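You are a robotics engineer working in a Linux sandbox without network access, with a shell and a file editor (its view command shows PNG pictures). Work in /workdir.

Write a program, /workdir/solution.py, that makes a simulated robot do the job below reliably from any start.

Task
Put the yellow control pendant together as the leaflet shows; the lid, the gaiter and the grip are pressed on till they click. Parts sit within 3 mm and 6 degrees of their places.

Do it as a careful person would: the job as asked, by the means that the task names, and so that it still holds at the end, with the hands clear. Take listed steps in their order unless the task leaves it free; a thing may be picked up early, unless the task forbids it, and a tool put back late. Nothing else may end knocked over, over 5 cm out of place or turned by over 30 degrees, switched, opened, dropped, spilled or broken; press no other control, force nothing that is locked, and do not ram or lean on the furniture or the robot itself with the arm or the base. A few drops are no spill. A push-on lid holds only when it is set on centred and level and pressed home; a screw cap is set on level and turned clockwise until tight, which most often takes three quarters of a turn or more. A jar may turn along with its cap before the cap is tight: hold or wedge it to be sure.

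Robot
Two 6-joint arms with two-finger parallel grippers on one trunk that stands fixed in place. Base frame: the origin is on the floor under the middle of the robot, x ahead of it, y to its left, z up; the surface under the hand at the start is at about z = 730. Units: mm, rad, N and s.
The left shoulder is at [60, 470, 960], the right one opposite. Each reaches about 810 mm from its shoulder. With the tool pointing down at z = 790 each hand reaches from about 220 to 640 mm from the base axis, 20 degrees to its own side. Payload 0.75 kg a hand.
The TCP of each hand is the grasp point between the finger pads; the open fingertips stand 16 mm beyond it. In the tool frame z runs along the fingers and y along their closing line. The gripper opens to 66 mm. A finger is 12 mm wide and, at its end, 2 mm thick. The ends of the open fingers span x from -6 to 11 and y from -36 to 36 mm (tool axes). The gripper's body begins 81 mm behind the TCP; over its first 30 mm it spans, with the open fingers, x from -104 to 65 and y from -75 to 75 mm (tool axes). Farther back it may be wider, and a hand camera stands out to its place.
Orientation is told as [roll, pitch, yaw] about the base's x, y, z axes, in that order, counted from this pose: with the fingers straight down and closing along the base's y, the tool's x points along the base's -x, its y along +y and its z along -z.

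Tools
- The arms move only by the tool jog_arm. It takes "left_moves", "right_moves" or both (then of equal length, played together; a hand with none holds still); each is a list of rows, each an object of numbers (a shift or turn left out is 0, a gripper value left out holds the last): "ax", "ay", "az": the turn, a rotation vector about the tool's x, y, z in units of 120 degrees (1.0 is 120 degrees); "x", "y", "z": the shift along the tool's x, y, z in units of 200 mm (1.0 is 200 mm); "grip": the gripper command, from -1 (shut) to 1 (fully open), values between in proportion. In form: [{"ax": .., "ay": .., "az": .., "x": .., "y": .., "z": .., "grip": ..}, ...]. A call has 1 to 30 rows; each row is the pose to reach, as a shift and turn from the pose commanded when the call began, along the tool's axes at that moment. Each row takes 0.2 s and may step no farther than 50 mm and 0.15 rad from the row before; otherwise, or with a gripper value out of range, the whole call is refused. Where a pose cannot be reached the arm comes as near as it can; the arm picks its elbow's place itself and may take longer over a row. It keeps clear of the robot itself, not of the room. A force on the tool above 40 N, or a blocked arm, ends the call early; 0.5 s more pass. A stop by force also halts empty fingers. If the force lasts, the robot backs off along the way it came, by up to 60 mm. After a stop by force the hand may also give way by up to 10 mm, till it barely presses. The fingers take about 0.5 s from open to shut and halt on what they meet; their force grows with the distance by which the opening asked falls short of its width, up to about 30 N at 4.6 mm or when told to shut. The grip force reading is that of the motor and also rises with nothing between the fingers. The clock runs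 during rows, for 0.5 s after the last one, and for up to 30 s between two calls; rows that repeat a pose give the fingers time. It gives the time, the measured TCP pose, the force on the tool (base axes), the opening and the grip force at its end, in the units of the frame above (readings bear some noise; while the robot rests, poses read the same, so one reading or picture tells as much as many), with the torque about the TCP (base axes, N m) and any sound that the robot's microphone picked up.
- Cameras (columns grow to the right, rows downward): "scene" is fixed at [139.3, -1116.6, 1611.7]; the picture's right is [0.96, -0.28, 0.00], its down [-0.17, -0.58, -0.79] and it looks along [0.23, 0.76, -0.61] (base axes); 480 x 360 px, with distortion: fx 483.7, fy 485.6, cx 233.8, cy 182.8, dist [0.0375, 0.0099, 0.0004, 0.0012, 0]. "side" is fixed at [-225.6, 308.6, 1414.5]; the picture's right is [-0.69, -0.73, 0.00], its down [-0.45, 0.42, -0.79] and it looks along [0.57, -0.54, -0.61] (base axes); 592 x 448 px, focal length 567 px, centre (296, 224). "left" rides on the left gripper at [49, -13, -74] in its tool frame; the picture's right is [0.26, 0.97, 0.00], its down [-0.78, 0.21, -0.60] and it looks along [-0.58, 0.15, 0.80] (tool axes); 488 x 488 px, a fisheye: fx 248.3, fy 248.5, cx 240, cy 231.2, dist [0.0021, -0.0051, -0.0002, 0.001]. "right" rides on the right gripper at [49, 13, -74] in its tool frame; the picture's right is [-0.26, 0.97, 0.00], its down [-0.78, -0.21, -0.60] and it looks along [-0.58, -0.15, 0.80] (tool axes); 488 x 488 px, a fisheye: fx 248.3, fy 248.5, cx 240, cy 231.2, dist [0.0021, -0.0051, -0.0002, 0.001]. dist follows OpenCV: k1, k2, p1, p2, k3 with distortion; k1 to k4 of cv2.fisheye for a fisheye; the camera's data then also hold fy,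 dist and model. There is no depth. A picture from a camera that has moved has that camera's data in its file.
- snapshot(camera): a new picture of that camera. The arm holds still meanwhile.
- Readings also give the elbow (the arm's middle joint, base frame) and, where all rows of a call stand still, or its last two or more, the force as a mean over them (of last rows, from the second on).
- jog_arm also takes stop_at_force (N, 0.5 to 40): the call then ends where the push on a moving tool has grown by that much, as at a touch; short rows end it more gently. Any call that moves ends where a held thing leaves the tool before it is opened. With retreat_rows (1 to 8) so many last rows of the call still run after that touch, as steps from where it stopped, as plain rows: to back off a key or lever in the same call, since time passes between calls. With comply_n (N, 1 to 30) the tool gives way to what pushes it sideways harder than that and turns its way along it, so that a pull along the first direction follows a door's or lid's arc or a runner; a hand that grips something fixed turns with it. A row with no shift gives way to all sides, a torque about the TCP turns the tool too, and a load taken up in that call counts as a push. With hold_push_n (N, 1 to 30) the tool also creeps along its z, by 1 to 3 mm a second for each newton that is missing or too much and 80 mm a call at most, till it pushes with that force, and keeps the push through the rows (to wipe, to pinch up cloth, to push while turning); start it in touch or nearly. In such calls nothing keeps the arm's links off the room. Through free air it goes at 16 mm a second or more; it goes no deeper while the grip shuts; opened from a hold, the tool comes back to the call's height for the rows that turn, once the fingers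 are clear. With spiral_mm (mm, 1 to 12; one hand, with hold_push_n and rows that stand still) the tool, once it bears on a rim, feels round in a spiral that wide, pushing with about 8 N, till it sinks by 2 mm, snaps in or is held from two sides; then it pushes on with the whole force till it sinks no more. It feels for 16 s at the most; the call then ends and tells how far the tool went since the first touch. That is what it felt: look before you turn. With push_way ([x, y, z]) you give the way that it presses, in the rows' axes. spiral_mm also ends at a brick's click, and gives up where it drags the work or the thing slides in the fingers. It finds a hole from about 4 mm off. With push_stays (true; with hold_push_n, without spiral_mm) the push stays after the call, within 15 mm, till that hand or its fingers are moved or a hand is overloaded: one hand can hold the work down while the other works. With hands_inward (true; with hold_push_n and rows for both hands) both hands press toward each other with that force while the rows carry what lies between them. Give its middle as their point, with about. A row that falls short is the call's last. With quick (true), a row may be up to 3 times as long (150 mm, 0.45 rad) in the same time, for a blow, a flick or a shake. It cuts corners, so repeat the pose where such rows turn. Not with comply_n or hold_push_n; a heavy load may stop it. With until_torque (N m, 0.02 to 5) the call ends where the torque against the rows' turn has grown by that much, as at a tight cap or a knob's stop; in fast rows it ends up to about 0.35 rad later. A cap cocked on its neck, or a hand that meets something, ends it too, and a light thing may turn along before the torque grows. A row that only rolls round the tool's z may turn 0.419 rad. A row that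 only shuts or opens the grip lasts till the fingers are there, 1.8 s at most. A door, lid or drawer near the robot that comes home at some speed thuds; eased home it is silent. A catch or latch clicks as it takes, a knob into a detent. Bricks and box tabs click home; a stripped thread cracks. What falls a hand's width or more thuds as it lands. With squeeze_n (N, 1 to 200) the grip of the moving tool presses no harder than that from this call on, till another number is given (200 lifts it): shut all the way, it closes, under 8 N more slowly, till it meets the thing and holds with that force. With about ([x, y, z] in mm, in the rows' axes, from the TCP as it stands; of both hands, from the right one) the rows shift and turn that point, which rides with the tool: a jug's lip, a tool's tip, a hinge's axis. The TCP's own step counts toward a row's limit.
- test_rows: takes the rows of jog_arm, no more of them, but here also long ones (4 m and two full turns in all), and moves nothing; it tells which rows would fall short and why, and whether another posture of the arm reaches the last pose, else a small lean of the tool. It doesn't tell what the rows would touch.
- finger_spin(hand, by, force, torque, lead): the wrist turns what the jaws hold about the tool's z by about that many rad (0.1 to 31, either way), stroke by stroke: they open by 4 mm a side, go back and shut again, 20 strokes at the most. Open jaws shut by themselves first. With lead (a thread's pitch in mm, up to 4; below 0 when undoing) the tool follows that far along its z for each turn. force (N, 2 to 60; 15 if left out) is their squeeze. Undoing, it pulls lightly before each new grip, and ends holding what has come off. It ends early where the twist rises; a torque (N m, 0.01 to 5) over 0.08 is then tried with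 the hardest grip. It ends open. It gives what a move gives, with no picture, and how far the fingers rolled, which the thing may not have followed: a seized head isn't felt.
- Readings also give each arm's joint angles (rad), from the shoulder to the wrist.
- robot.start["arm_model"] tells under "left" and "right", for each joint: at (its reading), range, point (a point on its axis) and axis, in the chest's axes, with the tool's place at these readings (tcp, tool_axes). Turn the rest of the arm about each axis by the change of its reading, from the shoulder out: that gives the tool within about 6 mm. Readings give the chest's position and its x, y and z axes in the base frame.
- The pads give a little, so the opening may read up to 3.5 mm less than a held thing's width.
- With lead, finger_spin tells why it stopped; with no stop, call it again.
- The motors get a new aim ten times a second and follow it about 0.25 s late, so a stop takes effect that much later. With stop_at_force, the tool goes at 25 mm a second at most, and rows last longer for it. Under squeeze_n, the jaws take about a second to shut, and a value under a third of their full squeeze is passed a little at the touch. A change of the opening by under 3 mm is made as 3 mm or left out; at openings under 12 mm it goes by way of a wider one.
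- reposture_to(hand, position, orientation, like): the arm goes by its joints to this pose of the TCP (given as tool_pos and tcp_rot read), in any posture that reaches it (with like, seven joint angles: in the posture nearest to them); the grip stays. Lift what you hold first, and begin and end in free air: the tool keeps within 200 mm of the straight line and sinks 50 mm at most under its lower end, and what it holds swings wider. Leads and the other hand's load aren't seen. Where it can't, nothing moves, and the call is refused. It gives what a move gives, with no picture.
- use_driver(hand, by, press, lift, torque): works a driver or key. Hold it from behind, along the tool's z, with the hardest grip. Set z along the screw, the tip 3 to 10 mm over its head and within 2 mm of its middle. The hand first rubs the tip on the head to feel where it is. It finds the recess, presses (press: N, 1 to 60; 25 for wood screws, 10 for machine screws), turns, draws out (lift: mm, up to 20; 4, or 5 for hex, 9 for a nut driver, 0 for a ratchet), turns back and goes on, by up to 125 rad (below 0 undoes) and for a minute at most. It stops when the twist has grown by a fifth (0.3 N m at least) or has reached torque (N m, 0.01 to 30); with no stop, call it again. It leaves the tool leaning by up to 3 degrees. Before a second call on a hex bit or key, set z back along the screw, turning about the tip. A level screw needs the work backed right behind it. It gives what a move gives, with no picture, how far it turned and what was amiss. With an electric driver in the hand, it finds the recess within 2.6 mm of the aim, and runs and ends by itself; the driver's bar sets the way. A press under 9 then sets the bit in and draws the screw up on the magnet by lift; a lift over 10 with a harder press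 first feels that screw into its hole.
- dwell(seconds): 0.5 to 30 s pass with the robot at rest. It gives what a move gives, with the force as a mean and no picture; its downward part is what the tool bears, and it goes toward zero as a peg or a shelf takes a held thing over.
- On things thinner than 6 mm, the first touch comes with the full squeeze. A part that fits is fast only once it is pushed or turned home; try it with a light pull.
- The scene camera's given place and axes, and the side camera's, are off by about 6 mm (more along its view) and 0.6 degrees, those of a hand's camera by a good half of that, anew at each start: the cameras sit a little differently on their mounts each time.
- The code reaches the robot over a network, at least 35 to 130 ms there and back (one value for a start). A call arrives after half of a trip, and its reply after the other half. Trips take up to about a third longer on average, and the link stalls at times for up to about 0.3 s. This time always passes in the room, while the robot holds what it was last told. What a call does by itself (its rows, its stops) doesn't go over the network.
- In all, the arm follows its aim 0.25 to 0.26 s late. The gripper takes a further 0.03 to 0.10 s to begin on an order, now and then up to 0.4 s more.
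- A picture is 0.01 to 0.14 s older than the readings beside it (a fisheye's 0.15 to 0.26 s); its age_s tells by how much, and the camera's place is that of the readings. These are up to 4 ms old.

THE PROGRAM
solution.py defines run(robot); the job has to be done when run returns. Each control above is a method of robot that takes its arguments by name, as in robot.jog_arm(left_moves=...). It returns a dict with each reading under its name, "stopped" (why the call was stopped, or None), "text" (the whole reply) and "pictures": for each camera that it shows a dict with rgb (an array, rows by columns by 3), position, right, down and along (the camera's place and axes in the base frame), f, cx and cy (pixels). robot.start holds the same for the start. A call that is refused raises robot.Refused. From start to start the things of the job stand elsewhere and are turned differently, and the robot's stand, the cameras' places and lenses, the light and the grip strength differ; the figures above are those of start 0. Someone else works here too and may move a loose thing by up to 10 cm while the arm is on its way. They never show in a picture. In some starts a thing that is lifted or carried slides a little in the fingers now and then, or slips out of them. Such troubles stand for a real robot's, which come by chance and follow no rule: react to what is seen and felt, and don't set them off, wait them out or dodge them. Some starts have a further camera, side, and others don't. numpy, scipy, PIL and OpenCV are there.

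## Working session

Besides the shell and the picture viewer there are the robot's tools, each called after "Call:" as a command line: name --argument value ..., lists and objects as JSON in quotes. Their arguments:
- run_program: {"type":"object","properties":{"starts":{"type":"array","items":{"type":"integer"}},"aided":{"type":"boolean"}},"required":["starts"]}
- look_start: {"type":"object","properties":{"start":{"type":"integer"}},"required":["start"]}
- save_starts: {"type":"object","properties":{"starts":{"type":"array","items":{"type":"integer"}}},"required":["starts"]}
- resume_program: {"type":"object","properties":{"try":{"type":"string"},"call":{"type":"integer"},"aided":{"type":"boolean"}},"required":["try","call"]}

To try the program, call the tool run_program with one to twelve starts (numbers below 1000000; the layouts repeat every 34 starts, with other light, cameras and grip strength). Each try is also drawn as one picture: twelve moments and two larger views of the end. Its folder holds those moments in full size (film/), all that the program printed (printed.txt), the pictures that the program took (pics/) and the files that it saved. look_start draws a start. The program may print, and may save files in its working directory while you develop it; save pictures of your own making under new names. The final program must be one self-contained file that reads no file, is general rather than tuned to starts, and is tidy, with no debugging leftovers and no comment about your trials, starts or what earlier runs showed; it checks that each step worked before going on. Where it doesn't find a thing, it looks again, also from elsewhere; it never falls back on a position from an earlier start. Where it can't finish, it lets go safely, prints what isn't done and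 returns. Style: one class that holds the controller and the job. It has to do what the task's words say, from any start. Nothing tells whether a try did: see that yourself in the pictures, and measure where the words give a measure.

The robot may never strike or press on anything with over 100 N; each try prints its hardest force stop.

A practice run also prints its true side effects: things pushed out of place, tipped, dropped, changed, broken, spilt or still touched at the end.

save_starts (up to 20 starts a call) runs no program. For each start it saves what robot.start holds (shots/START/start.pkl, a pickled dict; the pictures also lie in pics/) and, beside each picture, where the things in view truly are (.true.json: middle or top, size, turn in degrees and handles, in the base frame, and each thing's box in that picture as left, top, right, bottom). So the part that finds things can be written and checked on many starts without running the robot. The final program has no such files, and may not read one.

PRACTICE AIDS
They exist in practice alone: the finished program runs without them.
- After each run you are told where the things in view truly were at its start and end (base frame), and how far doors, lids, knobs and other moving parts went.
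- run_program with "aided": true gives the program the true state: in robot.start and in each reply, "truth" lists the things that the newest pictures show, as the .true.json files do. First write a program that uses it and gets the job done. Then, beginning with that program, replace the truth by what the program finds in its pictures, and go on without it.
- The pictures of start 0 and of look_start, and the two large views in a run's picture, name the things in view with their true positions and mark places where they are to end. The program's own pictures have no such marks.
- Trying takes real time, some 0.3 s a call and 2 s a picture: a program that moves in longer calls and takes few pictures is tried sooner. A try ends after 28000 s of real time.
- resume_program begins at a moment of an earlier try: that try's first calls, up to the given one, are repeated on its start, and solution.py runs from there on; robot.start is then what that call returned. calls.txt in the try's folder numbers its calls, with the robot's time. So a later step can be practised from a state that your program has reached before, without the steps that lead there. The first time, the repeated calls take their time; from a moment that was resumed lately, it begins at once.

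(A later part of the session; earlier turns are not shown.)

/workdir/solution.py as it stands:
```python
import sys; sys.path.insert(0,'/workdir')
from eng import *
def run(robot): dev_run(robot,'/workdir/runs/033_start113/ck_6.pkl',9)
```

```bash
cd /workdir && cat eng.py ed.py rs.sh lg.sh dev_solution.py
```

```text
import glob,time
_src=''.join(open(_f).read() for _f in sorted(glob.glob('/workdir/src/*.py')))
import os,linecache
_fn='/workdir/_all.py'; linecache.cache[_fn]=(len(_src),None,_src.splitlines(True),_fn)
exec(compile(_src,_fn,'exec'))
np.set_printoptions(precision=2,suppress=True,linewidth=200)
def _fmt(a):
    if isinstance(a,(float,np.floating)): return '%.3g'%a if abs(a)<10 else '%.1f'%a
    return str(a)
import builtins
LOG=[None]
def tolog():
    LOG[0]=open('log.txt','w',buffering=1)
def log(*a,**k): builtins.print(*a,file=LOG[0],**k)
def print(*a,**k): log(*a,**k)
PendantJob.note=lambda self,*a: log('[%s]'%getattr(self,'reply',{}).get('time',0),*map(_fmt,a))
import dv,pickle
def wrap(angle, period=2*np.pi): return (angle+period/2)%period-period/2
def levelled(pose): return frame(pose[:3,3],yaw=heading(pose))
def draw(pic,items,s=2,scene=(),gam=0.8,box=None):
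    im=np.clip(255*(dv.up(pic.rgb,s).clip(0,255)/255.)**gam,0,255).astype(np.uint8)
    for k,(sol,T) in enumerate(items):
        o=Outline(pic,sol,T,[x for j,x in enumerate(items) if j!=k]+list(scene))
        if not len(o.points): continue
        o.search(T,1.5); m=o.misses(T)
        for u,mm,w in zip(o.pixels,m,o.quality):
            cv2.circle(im,(int(round(((u[0]+.5)*s-.5)*8)),int(round(((u[1]+.5)*s-.5)*8))),7,(0,255,0) if abs(mm)<0.8 and w>0.3 else (255,0,255),-1,cv2.LINE_AA,3)
    if box is not None: im=im[box[1]*s:box[3]*s,box[0]*s:box[2]*s]
    return im[::-1,::-1] if pic.fisheye else im
def tpose(t): return frame([t['centre'][0],t['centre'][1],t['foot_top_z'][0]],yaw=np.radians(t['yaw']))
def thing(e,n,i=0): return [t for t in e if t['name']==n][i]
def simple_mask(pic):
    d=(pic.rgb.max(2)<62).astype(np.uint8)
    d=cv2.morphologyEx(d,cv2.MORPH_OPEN,np.ones((5,5)))
    n,l=cv2.connectedComponents(d); m=(l==l[2,2])|(l==l[485,2])|(l==l[485,485])|(l==l[2,485])
    return cv2.dilate(m.astype(np.uint8),np.ones((5,5)))
def multifit(model,par,free,views,rounds=(4,3,2,1.5,1.5),spread=(5,5,5,.1,.1,.1),verbose=True):
    """views: list of [pic,pose,scene]; fits the poses and the model's free dims."""
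    par=dict(par)
    for reach in rounds:
        sol=model(**par); H=np.zeros((len(free),)*2); g=np.zeros(len(free)); ag=[]
        for v in views:
            pic,T,scene=v[:3]
            T,a,inf=fit_shape(pic,sol,T,spread,scene,reaches=(reach,)); v[1]=T; ag.append(a)
            if not free: continue
            o=Outline(pic,sol,T,scene)
            if len(o.points)<8: continue
            o.search(T,reach); m=o.misses(T)
            w=o.weight/(1+(m/max(.5,reach/4))**2)**2
            J=np.stack([(o.misses(T@step(n))-m)/n.sum() for n in np.diag([.02]*3+[2e-4]*3)],1)
            eye=apply(inverse(T),pic.pose[:3,3]); K=[]
            from scipy.spatial import cKDTree
            def allp(sl):
                out=[]
                for s0,s1 in zip(sol,sl):
                    e=s1.edges(eye,0.1); out+= [x[0] for x in e]
                return np.vstack(out)
            P0=allp(sol); t0=cKDTree(P0); q0=P0[t0.query(o.points)[1]]
            def pr(P): return np.sum(pic.project(apply(T,P))*o.across,1)
            for f in free:
                p2=dict(par); p2[f]+=0.25; P1=allp(model(**p2)); q1=P1[cKDTree(P1).query(q0)[1]]
                K.append((pr(q1)-pr(q0))/0.25)
            K=np.array(K).T; K[np.abs(K)<0.15]=0
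            A=J.T@(w[:,None]*J)+np.diag(np.array(spread,float)**-2.)*.8; B=J.T@(w[:,None]*K)
            H+=K.T@(w[:,None]*K)-B.T@np.linalg.solve(A,B); g+=K.T@(w*m)-B.T@np.linalg.solve(A,J.T@(w*m))
        if free:
            d=-np.linalg.solve(H+np.eye(len(free))*1,g); sd=np.sqrt(np.diag(np.linalg.inv(H+np.eye(len(free))*1)))
            for f,x in zip(free,d): par[f]+=float(np.clip(x,-1.5,1.5))
        if verbose: print(reach,'agree %.2f'%np.mean(ag),{f:round(par[f],2) for f in free})
    if free and verbose: print('sd',dict(zip(free,sd.round(2).tolist())))
    return par
def aspic(d):
    p=Picture.__new__(Picture); p.__dict__=dict(d); p.rgb=p.rgb.astype(np.float32); return p
def gam(im,g=.75,top=255.): return np.clip(255*(np.clip(im,0,255)/top)**g,0,255).astype(np.uint8)
def crop(p,P,half,size=300,img=None,s=1):
    u=p.project(np.array(P,float)); r=max(8,half*p.focal[0]/norm(P-p.pose[:3,3]))
    k=size/(2*r); M=np.array([[-k,0,size/2+k*u[0]],[0,-k,size/2+k*u[1]]])
    return cv2.warpAffine(gam(p.rgb),M,(size,size),flags=cv2.INTER_CUBIC),M
def show(p,items,P,half,size=300,scene=()):
    im,M=crop(p,P,half,size)
    for k,(sol,T) in enumerate(items):
        o=Outline(p,sol,T,[x for j,x in enumerate(items) if j!=k]+list(scene),spacing=2)
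        if not len(o.points): continue
        o.search(T,1.5); m=o.misses(T)
        for u,mm,w in zip(o.pixels@M[:,:2].T+M[:,2],m,o.quality):
            cv2.circle(im,(int(u[0]*8),int(u[1]*8)),8,(0,255,0) if abs(mm)<0.8 and w>0.3 else (255,0,255),-1,cv2.LINE_AA,3)
    return im
NAMES={'slot grommet':GROMMET,'damper ring':DAMPER,'joystick board':BOARD,'rubber keypad':KEYPAD,'lid gasket':GASKET,'pendant lid':LID,'stick gaiter':GAITER,'clamp collar':COLLAR,'stick grip':GRIP,'pendant case':CASE,'wooden board rest':REST,'pendant leaflet':LEAFLET}
def fill(J,tr):
    for t in tr:
        if t['name'] in NAMES:
            for th in J.things:
                if th.kind is NAMES[t['name']] and th.pose is None: th.pose=tpose(t); break
class Spy:
    """counts calls, prints sounds, stops and truth changes"""
    def __init__(s,robot,n=0): s.robot=robot; s.start=robot.start; s.Refused=robot.Refused; s.n=n; s.pics=0; s.last={}; s.truth=robot.start.get('truth')
    def __getattr__(s,name):
        f=getattr(s.robot,name)
        def g(**k):
            s.n+=1; r=f(**k)
            if r.get('stopped'): print('   STOP',s.n,r['stopped'])
            for l in r.get('text','').splitlines():
                if re.search('sound|click|thud|heard|microph',l,re.I): print('   SOUND',s.n,l[:200])
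            for h in ('left','right'):
                w=r.get(h+'_grip_width')
                if w is not None and name=='jog_arm' and 'grip' not in (k.get(h+'_moves') or [{}])[0] and abs(w-s.last.get(h,w))>.3: print('   WIDTH',s.n,h,s.last[h],'->',w,r[h+'_grasp_force'],'t',r['time'])
                if w is not None: s.last[h]=w
            if name=='snapshot':
                s.pics+=1
                if r.get('truth'): s.truth=r['truth']
            return r
        return g
import re
def true_seats(J,names=None):
    tr=J.robot.truth
    if not tr: return
    try: J.robot.case=tpose(thing(tr,'pendant case'))
    except Exception: pass
    for t in tr:
        if t['name'] in NAMES and NAMES[t['name']].grasps and (names is None or NAMES[t['name']] in names):
            print('   TRUE',t['name'],apply(inverse(J.robot.case),t['centre']),'yaw',wrap(t['yaw']-np.degrees(heading(J.robot.case)),360),'tilt',t['tilt'],t['foot_top_z'])
def checkpoint(J,name):
    r=J.robot; J.robot=None
    for t in J.things: t.kind=t.kind.name
    pickle.dump((J,r.n),open(f'ck_{name}.pkl','wb')); KINDS={k.name:k for k in NAMES.values()}
    for t in J.things: t.kind=KINDS[t.kind]
    J.robot=r; print('CHECKPOINT',name,'call',r.n)
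def restore(robot,f):
    J,n=pickle.load(open(f,'rb')); KINDS={k.name:k for k in NAMES.values()}
    for t in J.things: t.kind=KINDS[t.kind]
    J.robot=Spy(robot,n); return J
_fit=fit_shape; _count=[0]
def overlays(on=True):
    def fit(picture,solids,guess,spread,scene=(),*a,**k):
        r=_fit(picture,solids,guess,spread,scene,*a,**k)
        if picture.fisheye:
            P=apply(r[0],np.mean([s.middle for s in solids],0)); half=max(22,1.15*max(norm(apply(r[0],s.middle)-P)+s.radius*.8 for s in solids))
            im=show(picture,[(solids,r[0])],P,min(half,norm(P-picture.pose[:3,3])*.85),330,scene); _count[0]+=1
            cv2.putText(im,'%d: %.2f'%(_count[0],r[1]),(4,16),0,.5,(255,255,255),1); dv.save('f%03d.jpg'%_count[0],im); print('  fit#%d'%_count[0],end=' ')
        return r
    globals()['fit_shape']=fit if on else _fit

def axes(az,tilt,yaw): return about_z(az)@about_y(-tilt)@about_z(yaw-az)@TOOL_DOWN

def versus(J,th,pose=None):
    """truth beside an estimate (pose given) or in the case's frame"""
    tr=getattr(J.robot,'known',None)
    if not tr: return ''
    c=[t for k,t in tr.items() if NAMES.get(t['name']) is th.kind]
    if not c: return 'no truth'
    if pose is not None:
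        P=apply(pose,[0,0,th.kind.height/2]); t=min(c,key=lambda t:norm(P-t['centre']))
        return 'err %s yaw %.0f tilt %d/%d'%(np.round(P-t['centre']),wrap(np.degrees(heading(pose))-t['yaw'],360/th.kind.symmetry if th.kind is not CASE else 360),np.degrees(lean(pose)),t['tilt'])
    C=[t for t in tr.values() if t['name']=='pendant case']
    if not C: return 'no case'
    C=tpose(C[0]); G=(inverse(J.case.pose)@th.goal)[:3,3]+[0,0,th.kind.height/2]
    t=min(c,key=lambda t:norm(apply(inverse(C),t['centre'])-G))
    return 'TRUE %s yaw %.0f tilt %d at %s'%(np.round(apply(inverse(C),t['centre'])-G,1),wrap(t['yaw']-np.degrees(heading(C)),360/th.kind.symmetry),t['tilt'],t['centre'])
PendantJob.versus=versus
class Spy2(Spy):
    def __init__(s,robot,n=0):
        Spy.__init__(s,robot,n); s.known={}; s.learn(robot.start.get('truth'))
    def learn(s,tr):
        used=set()
        for t in sorted(tr or [],key=lambda t:min([norm(np.subtract(t['centre'],u['centre'])) for u in s.known.values() if u['name']==t['name']] or [0])):
            if t['name'] not in NAMES: continue
            keys=[k for k,u in s.known.items() if u['name']==t['name'] and k not in used]
            k=min(keys,key=lambda k:norm(np.subtract(t['centre'],s.known[k]['centre'])),default=None)
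            twin=t['name'] in('slot grommet','damper ring') and sum(u['name']==t['name'] for u in s.known.values())<2
            if k is None or twin and norm(np.subtract(t['centre'],s.known[k]['centre']))>3: k=len(s.known)
            else:
                u=s.known[k]; J=getattr(s,'job',None); held=J and any(a.load and NAMES[t['name']] is a.load.thing.kind for a in J.arms)
                if not held and (norm(np.subtract(t['centre'],u['centre']))>2.5 or abs(t['tilt']-u['tilt'])>3): print('   MOVED',t['name'],u['centre'],u['yaw'],u['tilt'],'->',t['centre'],t['yaw'],t['tilt'])
            s.known[k]=t; used.add(k)
    def __getattr__(s,name):
        if name in('job','known'): raise AttributeError(name)
        g=Spy.__getattr__(s,name)
        def h(**k):
            r=g(**k)
            if name=='snapshot':
                s.learn(r.get('truth')); print('   pic',s.pics,'call',s.n)
            return r
        return h
def checkpoint(J,name):
    r=J.robot; J.robot=None; reply=J.reply; J.reply={'time':reply['time']}; T=set(J.things+J.parts)
    for t in T: t.kind=t.kind.name
    pickle.dump((J,r.n,r.known),open(f'ck_{name}.pkl','wb')); KINDS={k.name:k for k in NAMES.values()}
    for t in T: t.kind=KINDS[t.kind]
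    J.robot=r; J.reply=reply; print('CHECKPOINT',name,'call',r.n)
def restore(robot,f):
    J,n,known=pickle.load(open(f,'rb')); KINDS={k.name:k for k in NAMES.values()}
    for t in set(J.things+J.parts):
        t.__dict__.setdefault('lost_at',None); t.kind=KINDS[t.kind]; t.holds=Thing(t.kind).holds
        if t is not J.case: t.solids=list(t.kind.solids)
    J.robot=Spy2(robot,n); J.robot.known=known; J.robot.job=J; return J
def dev_run(robot,resume=None,stop=99):
    import traceback
    tolog()
    if resume: J=restore(robot,resume); J.get_ready=lambda:None
    else: J=PendantJob(Spy2(robot)); J.robot.job=J
    cls=PendantJob; fit=cls.fit; look=cls.look; K=[0]
    def fit2(s,th):
        if th not in s.things: return
        i=s.parts.index(th); g=s.__dict__.pop('get_ready',None); checkpoint(s,i)
        if i>=stop: raise Trouble('dev stop')
        print('=====',i,th.kind.name,'cpu %.0f'%time.process_time()); return fit(s,th)
    def look2(s,arm):
        p=look(s,arm); K[0]+=1
        d=dict(p.__dict__); d['rgb']=cv2.imencode('.png',p.rgb.astype(np.uint8))[1]; d['hidden']=np.packbits(p.hidden)
        pickle.dump(dict(pic=d,tool=arm.pose,side=arm.side,opening=arm.opening,load=arm.load and (arm.load.thing.kind.name,arm.load.pose),
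             things=[(t.kind.name,t.pose) for t in s.things],placed=[(t.kind.name,t.goal) for t in s.parts if t not in s.things],truth=list(s.robot.known.values())),open('p%03d.pkl'%s.robot.pics,'wb'))
        return p
    cls.fit=fit2; cls.look=look2
    try: J.run()
    except Exception: print(traceback.format_exc()); builtins.print('CRASH',traceback.format_exc()[-300:])
    L=open('log.txt').read().splitlines()
    builtins.print('\n'.join(l.split(' TRUE')[0][:100].replace('TROUBLE ','') for l in L if re.search('TROUBLE|Stopped|put together|withdrawing',l))[:420],'cpu %.0f'%time.process_time())
def loadp(run,i):
    d=sorted(glob.glob(f'/workdir/runs/{run}*'))[-1]; D=pickle.load(open(f'{d}/p{i:03d}.pkl','rb')); q=D['pic']
    q['rgb']=cv2.imdecode(q['rgb'],1); q['hidden']=np.unpackbits(q['hidden']).reshape(488,488); D['pic']=aspic(q); return D
KINDS={k.name:k for k in NAMES.values()}
def sub(f,a,b,n=1):
    f='/workdir/src/'+f if '/' not in f and f[1]=='_' else f
    s=open(f).read(); assert a in s,(f,a); open(f,'w').write(s.replace(a,b) if n==0 else s.replace(a,b,n))
def between(f,a,b,new):
    f='/workdir/src/'+f; s=open(f).read(); i=s.index(a); j=s.index(b,i) if b else len(s); open(f,'w').write(s[:i]+new+s[j:])
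#!/bin/bash
# rs.sh RUN N [STOP] : dev solution that resumes at checkpoint N of RUN
printf "import sys; sys.path.insert(0,'/workdir')\nfrom eng import *\ndef run(robot): dev_run(robot,'/workdir/runs/$1/ck_$2.pkl',${3:-99})\n" > /workdir/solution.py
grep "CHECKPOINT $2 " /workdir/runs/$1/log.txt
#!/bin/bash
# lg.sh RUNGLOB FROM TO : log of parts FROM..TO
f=$(ls -d runs/$1* | tail -1)/log.txt
awk -v a=$2 -v b=${3:-$2} '/^=====/{k=$2} k!="" && k>=a && k<=b' $f | grep -v -E "^   pic|CHECKPOINT" | sed -E 's/ +/ /g; s/\[ /[/g; s/Grasp\(point=//; s/heading=//; s/, cost.*seats=[A-Za-z]*\)//; s/([0-9]\.[0-9])[0-9]+/\1/g' | cut -c1-150
import sys; sys.path.insert(0,'/workdir')
from eng import *
def run(robot): dev_run(robot)
```

Call:
resume_program --try "033_start113" --call 354 --aided true

```text
start 113: the program ran to its end; ended at 958 s after 158 calls; force stops 0; side effects: none; picture: runs/034_start113/film.png
truly, at the start (base frame, mm): pendant case middle [452.0, -188.0, 754.0], turned -91.0 degrees; slot grommet middle [360.0, -189.0, 739.0], turned 47.0 degrees; damper ring middle [612.0, -239.0, 736.0], turned -137.0 degrees; slot grommet middle [551.0, -371.0, 739.0], turned -113.0 degrees; damper ring middle [480.0, -24.0, 736.0], turned -105.0 degrees; joystick board middle [471.0, 75.0, 779.0], turned -100.0 degrees; rubber keypad middle [583.0, -89.0, 744.0], turned 22.0 degrees; lid gasket middle [553.0, 60.0, 744.0], turned -100.0 degrees; clamp collar middle [309.0, -100.0, 734.0], turned 20.0 degrees; pendant lid middle [325.0, 115.0, 738.0], turned -87.0 degrees; stick gaiter middle [335.0, -450.0, 747.0], turned -114.0 degrees; stick grip middle [328.0, -362.0, 743.0], turned -15.0 degrees; wooden board rest middle [516.0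, 67.0, 736.0], turned -100.0 degrees; pendant leaflet middle [752.0, -158.0, 863.0], turned -87.0 degrees
truly, at the end (base frame, mm): pendant case middle [452.0, -188.0, 754.0], turned -90.0 degrees; slot grommet middle [453.0, -98.0, 765.0], turned -90.0 degrees; damper ring middle [451.0, -250.0, 752.0], turned -172.0 degrees; slot grommet middle [451.0, -278.0, 765.0], turned -91.0 degrees; damper ring middle [453.0, -126.0, 752.0], turned -165.0 degrees; joystick board middle [452.0, -188.0, 795.0], turned -91.0 degrees; rubber keypad middle [452.0, -164.0, 774.0], turned -91.0 degrees; lid gasket middle [452.0, -188.0, 776.0], turned -90.0 degrees; clamp collar middle [309.0, -100.0, 734.0], turned 20.0 degrees; pendant lid middle [452.0, -188.0, 779.0], turned -90.0 degrees; stick gaiter middle [452.0, -223.0, 800.0], turned 22.0 degrees; stick grip middle [328.0, -362.0, 743.0], turned -15.0 degrees; wooden board rest middle [515.0, 66.0, 736.0], turned -100.0 degrees
Stopped: dev stop. Not fitted: collar, grip cpu 36
```

```bash
cd /workdir && ./lg.sh 034_start113 6 8
```

```text
===== 6 gasket cpu 1
[675.5] PLAN gasket right 3.3 (70, 0, 0.5), -1.5, width=54 36.0 None
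[675.5] travel right [545.2 -8.7 790.2] 1 27.8
[700.9] locate gasket 0.9 0.9 [-3.7 1.7 -4.7 13.2 4.3 7.1 ]
[721.7] at grasp [0.1 0.5 1.2] [-2.3 -2.2 -0.1]
[722.8] at grasp [0.0 0.7 -1.2] [-4.7 -2.7 1.1]
[726.9] closed 25.7 8.7 [-0.0 2.1 -0.6] [-1.8 -1.4 1. ]
[728.4] load 0.8 [-0.9 0.1 1.5 -3.8 23.9 -3.0] 25.7
[728.4] travel right [456.9 -259.7 863.6] 2 30.0
[732.0] load 0.8 [-0.0 0. -0.0 -2.3 -0.5 -1.7 ] 25.7
[732.0] locate case 0.7 0.7 [-1.1 -0.8 0.4 -2.4 1.9 -0.6]
[736.9] load 0.8 [0.1 0. -0.0 -1.2 -0.2 -0.3 ] 25.7
[736.9] locate case 0.7 0.7 [-0.0 0.2 0.2 -1.0 1.5 -0.7]
[739.7] lined up [-0.4 -0.1 71.4] [0.9 -1.7 -2.2]
 WIDTH 378 right 25.7 -> 53.0 9.7 t 742.0
[742.0] down 40 [-2.3 0.1 39.7 ] [-0.8 -0.1 -0.4] 53.0
[743.7] down 12 [-2.0 0.2 11.9] [-0.7 -0.5 0.5] 53.3
[743.7] load 0.9 [0.2 0.0 0.0 1.6 0.7 1.8] 53.3
[743.7] locate case 0.7 0.7 [-0.1 0.0 0.5 3.4 2.5 -0.6]
[745.2] down 6 [-2.7 -0.1 4.7] [-1.7 0.1 0.6] 53.3
[746.3] step 0 [-0.3 -0.5 4.0] [-1.1 -0.5 1.4] 53.3 [11.3 -11.8 -3.0]
[747.4] step 0 [-0.1 -0.5 4.0] [-2.1 -1.1 0. ] 53.3 [11.3 -11.8 -3.0]
[748.4] step 0 [2.7 1.5 5.2] [-0.8 -0.7 0. ] 53.3 [1.4 -7.9 6.7]
[749.5] step 0 [1.8 0.8 4.6] [-0.2 0.9 0.7] 53.3 [3.5 -7.9 3.7]
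[750.5] step 0 [0.6 0.3 3.9] [0.9 -0.3 -0.1] 53.3 [6.5 -8.7 0.1]
[751.6] step 0 [-0.5 -0.1 3.8] [2. 2.2 -1.5] 53.3 [11.2 -17.4 -0.9]
[752.6] step 0 [-0.5 0.0 4.0] [-0.1 -1.5 0.1] 53.3 [10.3 -17.5 -3. ]
[753.7] step 0 [0.0 0.5 4.6] [0.5 0.2 1.2] 53.3 [6.3 -15.9 0.0]
[754.7] step 1.1 [0.1 0.5 4.5] [0.8 -0.5 1.3] 53.3 [6.5 -10.3 -2.9]
[755.8] step 1.1 [-0.0 0.4 4.3] [0.5 0.1 1.2] 53.3 [6.5 -11.9 -4.1]
[756.9] step 1.1 [-0.2 -0.1 3.4] [-1.2 0.1 3.6] 53.3 [11.4 -11.8 -4.0]
[757.9] step 0.7 [0.2 -0.0 3.1] [-0.9 -1.2 5.8] 53.3 [12.3 -10.1 -1.8]
[764.2] wiggle 1 [0.6 -0.0 2.4] [-0.9 -2.5 5.1] 53.3
[764.2] load 0.8 [-0.0 -0.1 0.2 5.4 -0.3 1.6] 53.3
[770.6] wiggle 2 [0.1 1.6 2.9] [-0.3 0.9 4.4] 53.3
[770.6] load 0.8 [-0.6 -0.0 0.1 2.6 4.2 2.9] 53.3
[777.1] wiggle 3 [-0.3 0.4 2.1] [0.9 0.5 4.1] 53.3
[778.1] step 0.7 [-0.3 0.4 2.1] [0.4 0.7 2.9] 53.3 [15.1 -5.0 -1.6]
[779.2] step 1.1 [-0.4 0.4 2.1] [0.1 -0.1 3.9] 53.3 [15.1 -3.4 -2.5]
[779.2] load 0.8 [-0.1 0.0 0.1 2.0 1.8 3.3] 53.3
[785.6] wiggle 4 [0.2 -0.6 -0.1] [-0.4 -0.7 4.4] 53.3
[786.7] step 0.7 [0.3 -0.6 -0.1] [-0.7 -0.8 3.8] 53.3 [21.2 2.8 -6.0]
[786.7] load 0.8 [0.6 0.0 2.5 -1.2 25.2 -4.7] 53.3
[786.7] end [0.4 -1.3 2.4]
[792.5] locate case 0.7 0.7 [-0.3 -0.3 -0.4 -2.3 -5.6 -0.3]
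[792.5] SEAT gasket 1 0.9 [0.6 -0.2 1.6 4.3 22.4 3.6] 3.9 TRUE [-0. -0. 0.4] yaw 0 tilt 0 at [452.0, -188.0, 776.0]
[792.5] travel right [470.9 -229.8 848.1] 1 26.9
[798.2] locate case 0.6 0.6 [1.4 0.4 -0.2 3.1 -1.6 2.1]
[798.2] travel right [445.7 -149.2 853.2] 3 27.4
[805.4] locate case 0.6 0.6 [0.1 0.4 -0.3 0.9 1.9 0.3]
[805.4] SEAT gasket 3 0.9 [0.6 -0.0 0.4 11.7 7.0 1.3] 1.5 TRUE [0. 0. 0.4] yaw 0 tilt 0 at [452.0, -188.0, 776.0]
===== 7 lid cpu 27
[805.4] PLAN lid right 1.3 (30, 0, 6.3), 1.5, width=54 19.0 None
[805.4] travel right [333.0 82.9 786.5] 1 30.0
[816.0] locate lid 0.8 0.8 [4.2 -2.0 -1.3 1.4 -8.1 -3.5]
[824.7] at grasp [0.3 0.6 -1.1] [-1.6 -1.7 0.9]
[826.2] closed 53.3 30.8 [-0.3 1.1 -1.2] [-1.3 -2.9 1.9 ]
[827.6] load 0.7 [-1.2 -0.0 0.1 3.0 -8.9 7.0] 53.3
[827.6] travel right [386.7 -221.5 864.0] 1 25.9
[831.5] load 0.8 [0.3 -0.0 -0.2 -1.0 1.9 -0.0] 53.3
[831.5] locate case 0.8 0.8 [0.5 -0.8 0.9 -2.3 -0.0 1.8]
[839.2] load 0.8 [-0.3 -0.0 0.1 -0.1 -1.6 0.3] 53.3
[839.2] locate case 0.3 0.3 [-0.2 0.4 -0.0 1.1 1.3 0.6]
[849.8] lined up [-0.3 0.0 13.5] [-4.9 6.4 -5.6]
[850.9] down 9 [-0.6 0.0 8.4] [-0.5 -0.5 0.1] 53.3
[851.9] step 0 [-0.6 0.0 8.2] [-0.3 0. 0.4] 53.3 [6.6 -8.4 1.9]
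[853.0] step 0 [-1.5 0.0 6.7] [-0.6 -0.8 0.7] 53.3 [8.6 -11.3 0. ]
[854.1] step 0 [0.4 0.2 6.1] [1.2 0.3 1. ] 53.3 [5.6 0.0 3.8]
[855.1] step 1.1 [0.2 0.3 6.1] [0.6 0.1 0.8] 53.3 [5.7 0.0 0.8]
[856.2] step 1.1 [0.0 0.5 5.8] [-0.2 0.1 -0.2] 53.3 [3.8 1.9 -0.5]
[857.2] step 1.1 [-0.4 0.4 5.4] [-0.3 0.3 1. ] 53.3 [5.8 0.9 -2.8]
[858.3] step 1.1 [-0.9 0.4 4.4] [-0.9 0.7 0.5] 53.3 [7.7 0.0 -2.2]
[859.4] step 1.1 [-0.3 0.4 2.9] [-1.1 1.1 0.6] 53.3 [12.6 4.8 -5.6]
[860.4] step 1.1 [0.0 0.6 2.1] [-1.1 0.7 1.9] 53.3 [12.5 4.8 -3.6]
[861.5] step 1.1 [0.0 0.7 2.1] [-0.7 -0.7 3. ] 53.3 [10.6 4.8 -2.6]
[862.5] step 1.1 [0.3 1. 2.1] [-1.7 -1.5 5.5] 53.3 [8.5 6.7 -0.0]
 SOUND 448 heard: snap
[865.5] press 12 [-0.3 -0.4 -0.9 ] [-0. -0.0 -0.0] [0.4 0.7 15.8] 53.3
[866.9] eased [-0.5 -0.2 -0.9] [-1.5 0.1 2.7]
 MOVED rubber keypad [453.0, -161.0, 776.0] -90.0 5 -> [452.0, -163.0, 774.0] -91.0 0
[866.9] load 0.8 [0.3 0.0 0.2 -2.0 7.7 -1.5] 53.3
[866.9] end [-0.2 0.4 1.4]
[872.5] locate case 0.4 0.4 [-0.4 -0.6 -0.1 -0.2 0.2 -0.9]
[872.5] SEAT lid 1 0.9 [0.0 -0.2 0.7 -0.8 -8.4 0.7] 1.5 TRUE [0. 0. 0.2] yaw 0 tilt 0 at [452.0, -188.0, 779.0]
===== 8 gaiter cpu 31
[872.5] PLAN gaiter right -0.2 (0, 0, 29), 0, width=14 0 None
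[872.5] travel right [343.1 -450.7 804.2] 1 27.3
[878.7] locate gaiter 0.9 0.9 [-1.7 0.4 0.7 -0.6 0.1 -166.7 ]
[889.6] at grasp [0.3 0.1 -0.9] [1. 0.6 0.8]
[890.7] at grasp [0.2 0.0 -1.4] [0.3 -0.6 2. ]
[892.3] closed 12.5 14.2 [-1.3 0.3 -0.3] [-1.7 -1.1 8.9]
[893.8] load 0.9 [0.1 0.6 -0.1 7.3 -1.1 0.0] 12.5
[893.8] travel right [457.6 -220.3 889.7] 2 30.0
[900.1] load 0.9 [-0.1 -0.1 -0.1 -2.8 0.2 0.0] 12.5
[900.1] locate case 0.5 0.5 [0.4 0.4 -0.4 0.0 2.1 1.7]
[905.7] load 0.9 [-0.0 -0. -0.0 0.7 -0.0 0.0] 12.5
[905.7] locate case 0.5 0.5 [-0.3 0.7 0.1 -0.9 1.5 -3.9 ]
[914.1] lined up [-0.2 -0.0 55.2] [0.4 -2.4 6.5]
[915.4] down 40 [0.2 0.3 39.8] [0.4 -0.3 1. ] 12.5
[916.4] down 32 [0.1 0.2 31.3] [-0.3 0.1 0.6] 12.5
[917.5] down 26 [-0.1 0.4 26.6] [0.4 0.9 1.4] 12.5
[918.6] step 1.1 [-0.3 0.3 26.3] [0.5 0.1 1.3] 12.5 [0.3 -1.5 -5.3]
[919.6] step 0 [-0.3 -0.7 25.3] [0.8 -0.7 1.6] 12.5 [3.7 0.6 -5.4]
[920.7] step 0 [-0.6 -0.7 24.9] [0.5 0. 0. ] 12.5 [3.7 -0.7 -5.4]
[921.7] step 0 [0.2 0.0 24.1] [0.5 0.5 0.7] 12.5 [0.1 2.6 -5.5 ]
[922.8] step 1.1 [0.4 0.2 23.9] [-0.4 -0.1 1.1] 12.5 [-1.2 4.0 -5.5]
[923.8] step 0 [0.8 0.5 23.8 ] [2. 0.6 1. ] 12.5 [-0.6 6.1 -5.6 ]
[924.9] step 0 [-0.3 0.4 23.5] [0.1 0.2 1.2] 12.5 [-1.2 1.2 -3.4]
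[925.9] step 0 [-0.5 0.3 23.3] [0.3 0.8 0.3] 12.5 [-1.2 1.2 -3.4]
[927.0] step 1.1 [-0.2 -0.3 22.6] [-0.8 0.1 0.4] 12.5 [2.9 2.7 -5.5]
[928.0] step 1.1 [-0.0 0.0 21.8 ] [-0.2 0.1 1.9] 12.5 [1.4 4.0 -5.6]
[929.1] step 1.1 [-0.1 0.6 20.5] [-0.5 0. 1.4] 12.5 [1.5 1.2 -7.5]
[930.1] step 1.1 [0.0 0.6 20.3] [0.6 1.5 1.2] 12.5 [1.4 4.0 -7.6]
[931.2] step 1.1 [0.6 0.5 19.6 ] [0.1 1.1 1.5] 12.5 [2.8 5.5 -9.7]
[932.2] step 1.1 [0.5 0.4 19.1 ] [-0.1 1.5 1. ] 12.5 [2.8 5.5 -9.7]
[933.3] step 1.1 [0.2 0.2 17.6] [0.3 0.8 1.5] 12.5 [2.8 5.5 -9.7]
[934.4] step 3 [0.1 0.4 13.8 ] [0.4 -0.7 1.2] 12.5 [4.2 4.0 -8.8]
[935.4] step 3 [0.4 0.4 10.7 ] [0.5 1.3 0.6] 12.5 [4.1 4.0 -8.9]
[936.5] step 3 [0.3 0.4 8. ] [-0.1 0.5 1.1] 12.5 [4.1 4.0 -8.9]
[937.5] step 3 [0.3 0.7 5.6] [-0.2 0.2 1.4] 12.5 [2.7 5.4 -10.0]
[938.6] step 1.1 [0.4 0.6 4.5] [0.2 0.2 2.7] 12.5 [4.1 4. -9.0]
[939.6] step 1.1 [-0.1 0.5 3.0] [1.1 0.8 1.8] 12.5 [2.6 5.3 -9.1]
[940.7] step 1.1 [0.0 0.7 2.4] [1.1 -0.1 2.3] 12.5 [2.6 5.3 -9.1]
[941.7] step 1.1 [0.3 0.9 2.2] [-0.3 -0.8 3.2] 12.5 [1.2 6.7 -10.1]
[944.6] press 12 [-0.2 -0.1 -0.1] [-0.0 1.9 4. ] [0.6 0.8 16.2] 12.2
 SOUND 505 heard: snap
[946.3] press 20 [-0.2 0.2 -0.8] [-1.0 0. 3.0] [3.2 1.4 20.3] 12.2
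[947.8] eased [-0.3 0.5 -0.9 ] [0.9 0.8 1.2]
[947.8] load 0.6 [0.7 1.2 5.5 -57.7 -3.5 -2.3] 12.2
[947.8] end [-1.5 1.1 6.7]
[953.3] locate case 0.7 0.7 [-0.1 -0.3 0.3 -6.2 0.8 0.7]
[953.3] SEAT gaiter 1 0.9 [-1.1 -0.3 -0.1 1.9 -0.2 0. ] 1.2 TRUE [-1. 0. 1.1] yaw 7 tilt 0 at [452.0, -223.0, 800.0]
Stopped: dev stop. Not fitted: collar, grip
[953.3] travel right [330. -330. 950.] 1 30.0
```

```bash
cd /workdir && cp dev_solution.py solution.py && cp -r src src_ctx8
```

```text
(no output)
```

Call:
run_program --starts '[118,119,120,121,122,123]' --aided true

```text
start 118: the program ran to its end; ended at 1289 s after 709 calls; force stops 0; side effects: none; picture: runs/035_start118/film.png
truly, at the start (base frame, mm): pendant case middle [395.0, -117.0, 754.0], turned 91.0 degrees; slot grommet middle [527.0, -130.0, 739.0], turned -88.0 degrees; damper ring middle [446.0, -259.0, 736.0], turned 3.0 degrees; slot grommet middle [274.0, -354.0, 739.0], turned -37.0 degrees; damper ring middle [472.0, -174.0, 736.0], turned -144.0 degrees; joystick board middle [442.0, 205.0, 774.0], turned -117.0 degrees; rubber keypad middle [258.0, -112.0, 744.0], turned -77.0 degrees; lid gasket middle [487.0, 100.0, 744.0], turned -90.0 degrees; clamp collar middle [364.0, -437.0, 734.0], turned -92.0 degrees; pendant lid middle [304.0, 160.0, 738.0], turned 79.0 degrees; stick gaiter middle [605.0, -349.0, 747.0], turned 74.0 degrees; stick grip middle [409.0, -338.0, 743.0], turned 88.0 degrees; wooden board rest middle [449.0, 100.0, 736.0], turned -90.0 degrees
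truly, at the end (base frame, mm): pendant case middle [395.0, -117.0, 754.0], turned 91.0 degrees; slot grommet middle [395.0, -208.0, 765.0], turned 91.0 degrees; damper ring middle [394.0, -55.0, 752.0], turned 113.0 degrees; slot grommet middle [393.0, -27.0, 765.0], turned 91.0 degrees; damper ring middle [396.0, -179.0, 752.0], turned -123.0 degrees; joystick board middle [395.0, -117.0, 795.0], turned 91.0 degrees; rubber keypad middle [395.0, -141.0, 774.0], turned -89.0 degrees; lid gasket middle [395.0, -117.0, 776.0], turned -90.0 degrees; clamp collar middle [395.0, -81.0, 791.0], turned 63.0 degrees; pendant lid middle [395.0, -117.0, 779.0], turned 90.0 degrees; stick gaiter middle [394.0, -82.0, 800.0], turned -23.0 degrees; stick grip middle [395.0, -82.0, 832.0], turned 170.0 degrees; wooden board rest middle [448.0, 101.0, 736.0], turned -90.0 degrees
[774.6] the keypad does not go into its seat
The pendant is put together. cpu 106

start 119: the program ran to its end; ended at 696 s after 385 calls; force stops 0; side effects: none; picture: runs/035_start119/film.png
truly, at the start (base frame, mm): pendant case middle [544.0, -107.0, 754.0], turned -90.0 degrees; slot grommet middle [332.0, -157.0, 739.0], turned -62.0 degrees; damper ring middle [539.0, -257.0, 736.0], turned -129.0 degrees; slot grommet middle [380.0, -354.0, 739.0], turned -17.0 degrees; damper ring middle [503.0, -274.0, 736.0], turned 100.0 degrees; joystick board middle [466.0, 113.0, 779.0], turned 96.0 degrees; rubber keypad middle [441.0, -351.0, 744.0], turned -90.0 degrees; lid gasket middle [558.0, 140.0, 744.0], turned -80.0 degrees; clamp collar middle [417.0, -193.0, 734.0], turned 70.0 degrees; pendant lid middle [328.0, 77.0, 738.0], turned -93.0 degrees; stick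 gaiter middle [329.0, -212.0, 747.0], turned 98.0 degrees; stick grip middle [405.0, -10.0, 743.0], turned -158.0 degrees; wooden board rest middle [521.0, 134.0, 736.0], turned -80.0 degrees
truly, at the end (base frame, mm): pendant case middle [544.0, -107.0, 754.0], turned -90.0 degrees; slot grommet middle [544.0, -18.0, 765.0], turned 91.0 degrees; damper ring middle [544.0, -45.0, 752.0], turned 157.0 degrees; slot grommet middle [543.0, -198.0, 765.0], turned 90.0 degrees; damper ring middle [543.0, -169.0, 752.0], turned 178.0 degrees; joystick board middle [543.0, -107.0, 795.0], turned -90.0 degrees; rubber keypad middle [543.0, -83.0, 774.0], turned 90.0 degrees; lid gasket middle [400.0, -2.0, 732.0], turned -88.0 degrees; clamp collar middle [417.0, -193.0, 734.0], turned 70.0 degrees; pendant lid middle [328.0, 77.0, 738.0], turned -93.0 degrees; stick gaiter middle [329.0, -212.0, 747.0], turned 98.0 degrees; stick grip middle [405.0, -10.0, 743.0], turned -158.0 degrees; wooden board rest middle [520.0, 135.0, 736.0], turned -80.0 degrees
[605.7] the gasket slipped out of the fingers
[635.8] the gasket slipped out of the fingers
[661.9] the gasket slipped out of the fingers
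[690.6] the gasket slipped out of the fingers
Stopped: the gasket slipped out of the fingers. Not fitted: gasket, lid, gaiter, collar, grip cpu 51

start 120: the program ran to its end; ended at 1613 s after 853 calls; force stops 0; side effects: none; picture: runs/035_start120/film.png
truly, at the start (base frame, mm): pendant case middle [496.0, -108.0, 754.0], turned -89.0 degrees; slot grommet middle [358.0, -294.0, 739.0], turned 144.0 degrees; damper ring middle [553.0, -350.0, 736.0], turned 38.0 degrees; slot grommet middle [515.0, -350.0, 739.0], turned -9.0 degrees; damper ring middle [543.0, -398.0, 736.0], turned -91.0 degrees; joystick board middle [520.0, 148.0, 779.0], turned -77.0 degrees; rubber keypad middle [433.0, -292.0, 744.0], turned -36.0 degrees; lid gasket middle [601.0, 166.0, 744.0], turned -77.0 degrees; clamp collar middle [373.0, -186.0, 734.0], turned 31.0 degrees; pendant lid middle [368.0, 119.0, 738.0], turned -90.0 degrees; stick gaiter middle [604.0, -291.0, 747.0], turned 31.0 degrees; stick grip middle [587.0, -184.0, 743.0], turned 4.0 degrees
truly, at the end (base frame, mm): pendant case middle [496.0, -108.0, 754.0], turned -89.0 degrees; slot grommet middle [494.0, -18.0, 765.0], turned -89.0 degrees; damper ring middle [498.0, -170.0, 752.0], turned 124.0 degrees; slot grommet middle [498.0, -198.0, 765.0], turned -89.0 degrees; damper ring middle [495.0, -45.0, 752.0], turned -158.0 degrees; joystick board middle [497.0, -108.0, 795.0], turned -88.0 degrees; rubber keypad middle [496.0, -83.0, 774.0], turned 92.0 degrees; lid gasket middle [496.0, -108.0, 776.0], turned 91.0 degrees; clamp collar middle [372.0, -187.0, 734.0], turned 31.0 degrees; pendant lid middle [496.0, -108.0, 779.0], turned -89.0 degrees; stick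 gaiter middle [498.0, -143.0, 801.0], turned 47.0 degrees; stick grip middle [587.0, -184.0, 743.0], turned 4.0 degrees; wooden board rest middle [563.0, 158.0, 736.0], turned -77.0 degrees
[659.9] the gasket slipped out of the fingers
[709.8] the gasket slipped out of the fingers
[737.0] the gasket slipped out of the fingers
[854.4] the lid slipped out of the fingers
[1219.6] the gaiter does not go into its seat
[1495.3] the gaiter slipped out of the fingers
[1549.2] the gaiter was not found
[1606.3] the gaiter was not found
Stopped: the gaiter does not go into its seat, the gaiter slipped out of the f cpu 142

start 121: the program ran to its end; ended at 1717 s after 941 calls; force stops 1, the hardest at 40 N; side effects: none; picture: runs/035_start121/film.png
truly, at the start (base frame, mm): pendant case middle [413.0, -110.0, 754.0], turned 117.0 degrees; slot grommet middle [277.0, -243.0, 739.0], turned 79.0 degrees; damper ring middle [459.0, -265.0, 736.0], turned 158.0 degrees; slot grommet middle [226.0, -153.0, 739.0], turned -12.0 degrees; damper ring middle [262.0, -299.0, 736.0], turned -157.0 degrees; joystick board middle [382.0, 147.0, 779.0], turned -82.0 degrees; rubber keypad middle [344.0, -315.0, 744.0], turned -170.0 degrees; lid gasket middle [464.0, 159.0, 744.0], turned -82.0 degrees; clamp collar middle [196.0, -58.0, 734.0], turned 42.0 degrees; pendant lid middle [233.0, 175.0, 738.0], turned -117.0 degrees; stick gaiter middle [354.0, -446.0, 747.0], turned 170.0 degrees; stick grip middle [217.0, -329.0, 743.0], turned 78.0 degrees; wooden board rest middle [427.0, 154.0, 736.0], turned -82.0 degrees; pendant leaflet middle [634.0, -87.0, 863.0], turned -88.0 degrees
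truly, at the end (base frame, mm): pendant case middle [413.0, -110.0, 754.0], turned 117.0 degrees; slot grommet middle [454.0, -190.0, 765.0], turned 117.0 degrees; damper ring middle [441.0, -166.0, 752.0], turned -99.0 degrees; slot grommet middle [372.0, -29.0, 765.0], turned 117.0 degrees; damper ring middle [385.0, -54.0, 752.0], turned 64.0 degrees; joystick board middle [413.0, -109.0, 795.0], turned 117.0 degrees; rubber keypad middle [424.0, -131.0, 774.0], turned -63.0 degrees; lid gasket middle [412.0, -110.0, 776.0], turned -63.0 degrees; clamp collar middle [397.0, -78.0, 791.0], turned -33.0 degrees; pendant lid middle [413.0, -110.0, 779.0], turned 117.0 degrees; stick gaiter middle [397.0, -79.0, 800.0], turned 33.0 degrees; stick grip middle [397.0, -78.0, 832.0], turned -88.0 degrees; wooden board rest middle [427.0, 153.0, 736.0], turned -82.0 degrees; pendant leaflet middle [634.0, -87.0, 863.0], turned -88.0 degrees
truly, parts that move: stapler arm turns from 0 (shut) to 9 (open) degrees: -0 at the start, -0 to -0 on the way, -0 at the end
[1000.6] the fingers got no good hold of the gaiter
[1282.8] the gaiter does not go into its seat
The pendant is put together. cpu 113

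start 122: the program ran to its end; ended at 825 s after 420 calls; force stops 0; side effects: none; picture: runs/035_start122/film.png
truly, at the start (base frame, mm): pendant case middle [462.0, -122.0, 754.0], turned -91.0 degrees; slot grommet middle [373.0, -400.0, 739.0], turned 8.0 degrees; damper ring middle [591.0, -35.0, 736.0], turned 111.0 degrees; slot grommet middle [575.0, -241.0, 739.0], turned 70.0 degrees; damper ring middle [543.0, -406.0, 736.0], turned 8.0 degrees; joystick board middle [443.0, 116.0, 779.0], turned -96.0 degrees; rubber keypad middle [282.0, -324.0, 744.0], turned -20.0 degrees; lid gasket middle [533.0, 136.0, 744.0], turned -77.0 degrees; clamp collar middle [588.0, -117.0, 734.0], turned -178.0 degrees; pendant lid middle [363.0, 138.0, 738.0], turned 86.0 degrees; stick gaiter middle [296.0, -165.0, 747.0], turned -8.0 degrees; stick grip middle [361.0, -47.0, 743.0], turned -14.0 degrees; wooden board rest middle [496.0, 127.0, 736.0], turned -77.0 degrees; pendant leaflet middle [747.0, -131.0, 863.0], turned -87.0 degrees
truly, at the end (base frame, mm): pendant case middle [462.0, -123.0, 754.0], turned -91.0 degrees; slot grommet middle [460.0, -213.0, 765.0], turned 89.0 degrees; damper ring middle [461.0, -184.0, 752.0], turned -84.0 degrees; slot grommet middle [465.0, -32.0, 765.0], turned 89.0 degrees; damper ring middle [464.0, -60.0, 752.0], turned 124.0 degrees; joystick board middle [462.0, -123.0, 795.0], turned -91.0 degrees; rubber keypad middle [462.0, -98.0, 774.0], turned -91.0 degrees; lid gasket middle [533.0, 136.0, 744.0], turned -77.0 degrees; clamp collar middle [588.0, -117.0, 734.0], turned -178.0 degrees; pendant lid middle [363.0, 138.0, 738.0], turned 86.0 degrees; stick gaiter middle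 [296.0, -165.0, 747.0], turned -8.0 degrees; stick grip middle [361.0, -47.0, 743.0], turned -14.0 degrees; wooden board rest middle [496.0, 127.0, 736.0], turned -77.0 degrees
[740.8] the fingers got no good hold of the gasket
[761.6] the fingers got no good hold of the gasket
[791.8] the fingers got no good hold of the gasket
[819.3] the fingers got no good hold of the gasket
Stopped: the fingers got no good hold of the gasket. Not fitted: gasket, lid, gaiter, collar, grip cpu 106

start 123: the program ran to its end; ended at 1018 s after 592 calls; force stops 0; side effects: none; picture: runs/035_start123/film.png
truly, at the start (base frame, mm): pendant case middle [520.0, -110.0, 754.0], turned -90.0 degrees; slot grommet middle [376.0, -104.0, 739.0], turned -94.0 degrees; damper ring middle [620.0, -131.0, 736.0], turned 168.0 degrees; slot grommet middle [500.0, -315.0, 739.0], turned 152.0 degrees; damper ring middle [598.0, -315.0, 736.0], turned 144.0 degrees; joystick board middle [503.0, 126.0, 779.0], turned -106.0 degrees; rubber keypad middle [628.0, -208.0, 744.0], turned -69.0 degrees; lid gasket middle [590.0, 137.0, 744.0], turned -102.0 degrees; clamp collar middle [379.0, -160.0, 734.0], turned -100.0 degrees; pendant lid middle [368.0, 128.0, 738.0], turned -88.0 degrees; stick gaiter middle [530.0, -395.0, 747.0], turned 179.0 degrees; stick grip middle [489.0, -270.0, 743.0], turned -13.0 degrees; wooden board rest middle [553.0, 145.0, 736.0], turned -102.0 degrees
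truly, at the end (base frame, mm): pendant case middle [520.0, -110.0, 754.0], turned -90.0 degrees; slot grommet middle [520.0, -20.0, 765.0], turned -90.0 degrees; damper ring middle [520.0, -48.0, 752.0], turned 121.0 degrees; slot grommet middle [520.0, -200.0, 765.0], turned -90.0 degrees; damper ring middle [520.0, -172.0, 752.0], turned 143.0 degrees; joystick board middle [520.0, -110.0, 795.0], turned -90.0 degrees; rubber keypad middle [520.0, -86.0, 774.0], turned 90.0 degrees; lid gasket middle [519.0, -110.0, 776.0], turned -90.0 degrees; clamp collar middle [521.0, -145.0, 791.0], turned 164.0 degrees; pendant lid middle [520.0, -110.0, 779.0], turned -90.0 degrees; stick gaiter middle [520.0, -145.0, 800.0], turned -147.0 degrees; stick grip middle [519.0, -145.0, 832.0], turned -105.0 degrees; wooden board rest middle [552.0, 146.0, 736.0], turned -102.0 degrees
The pendant is put together. cpu 79
```

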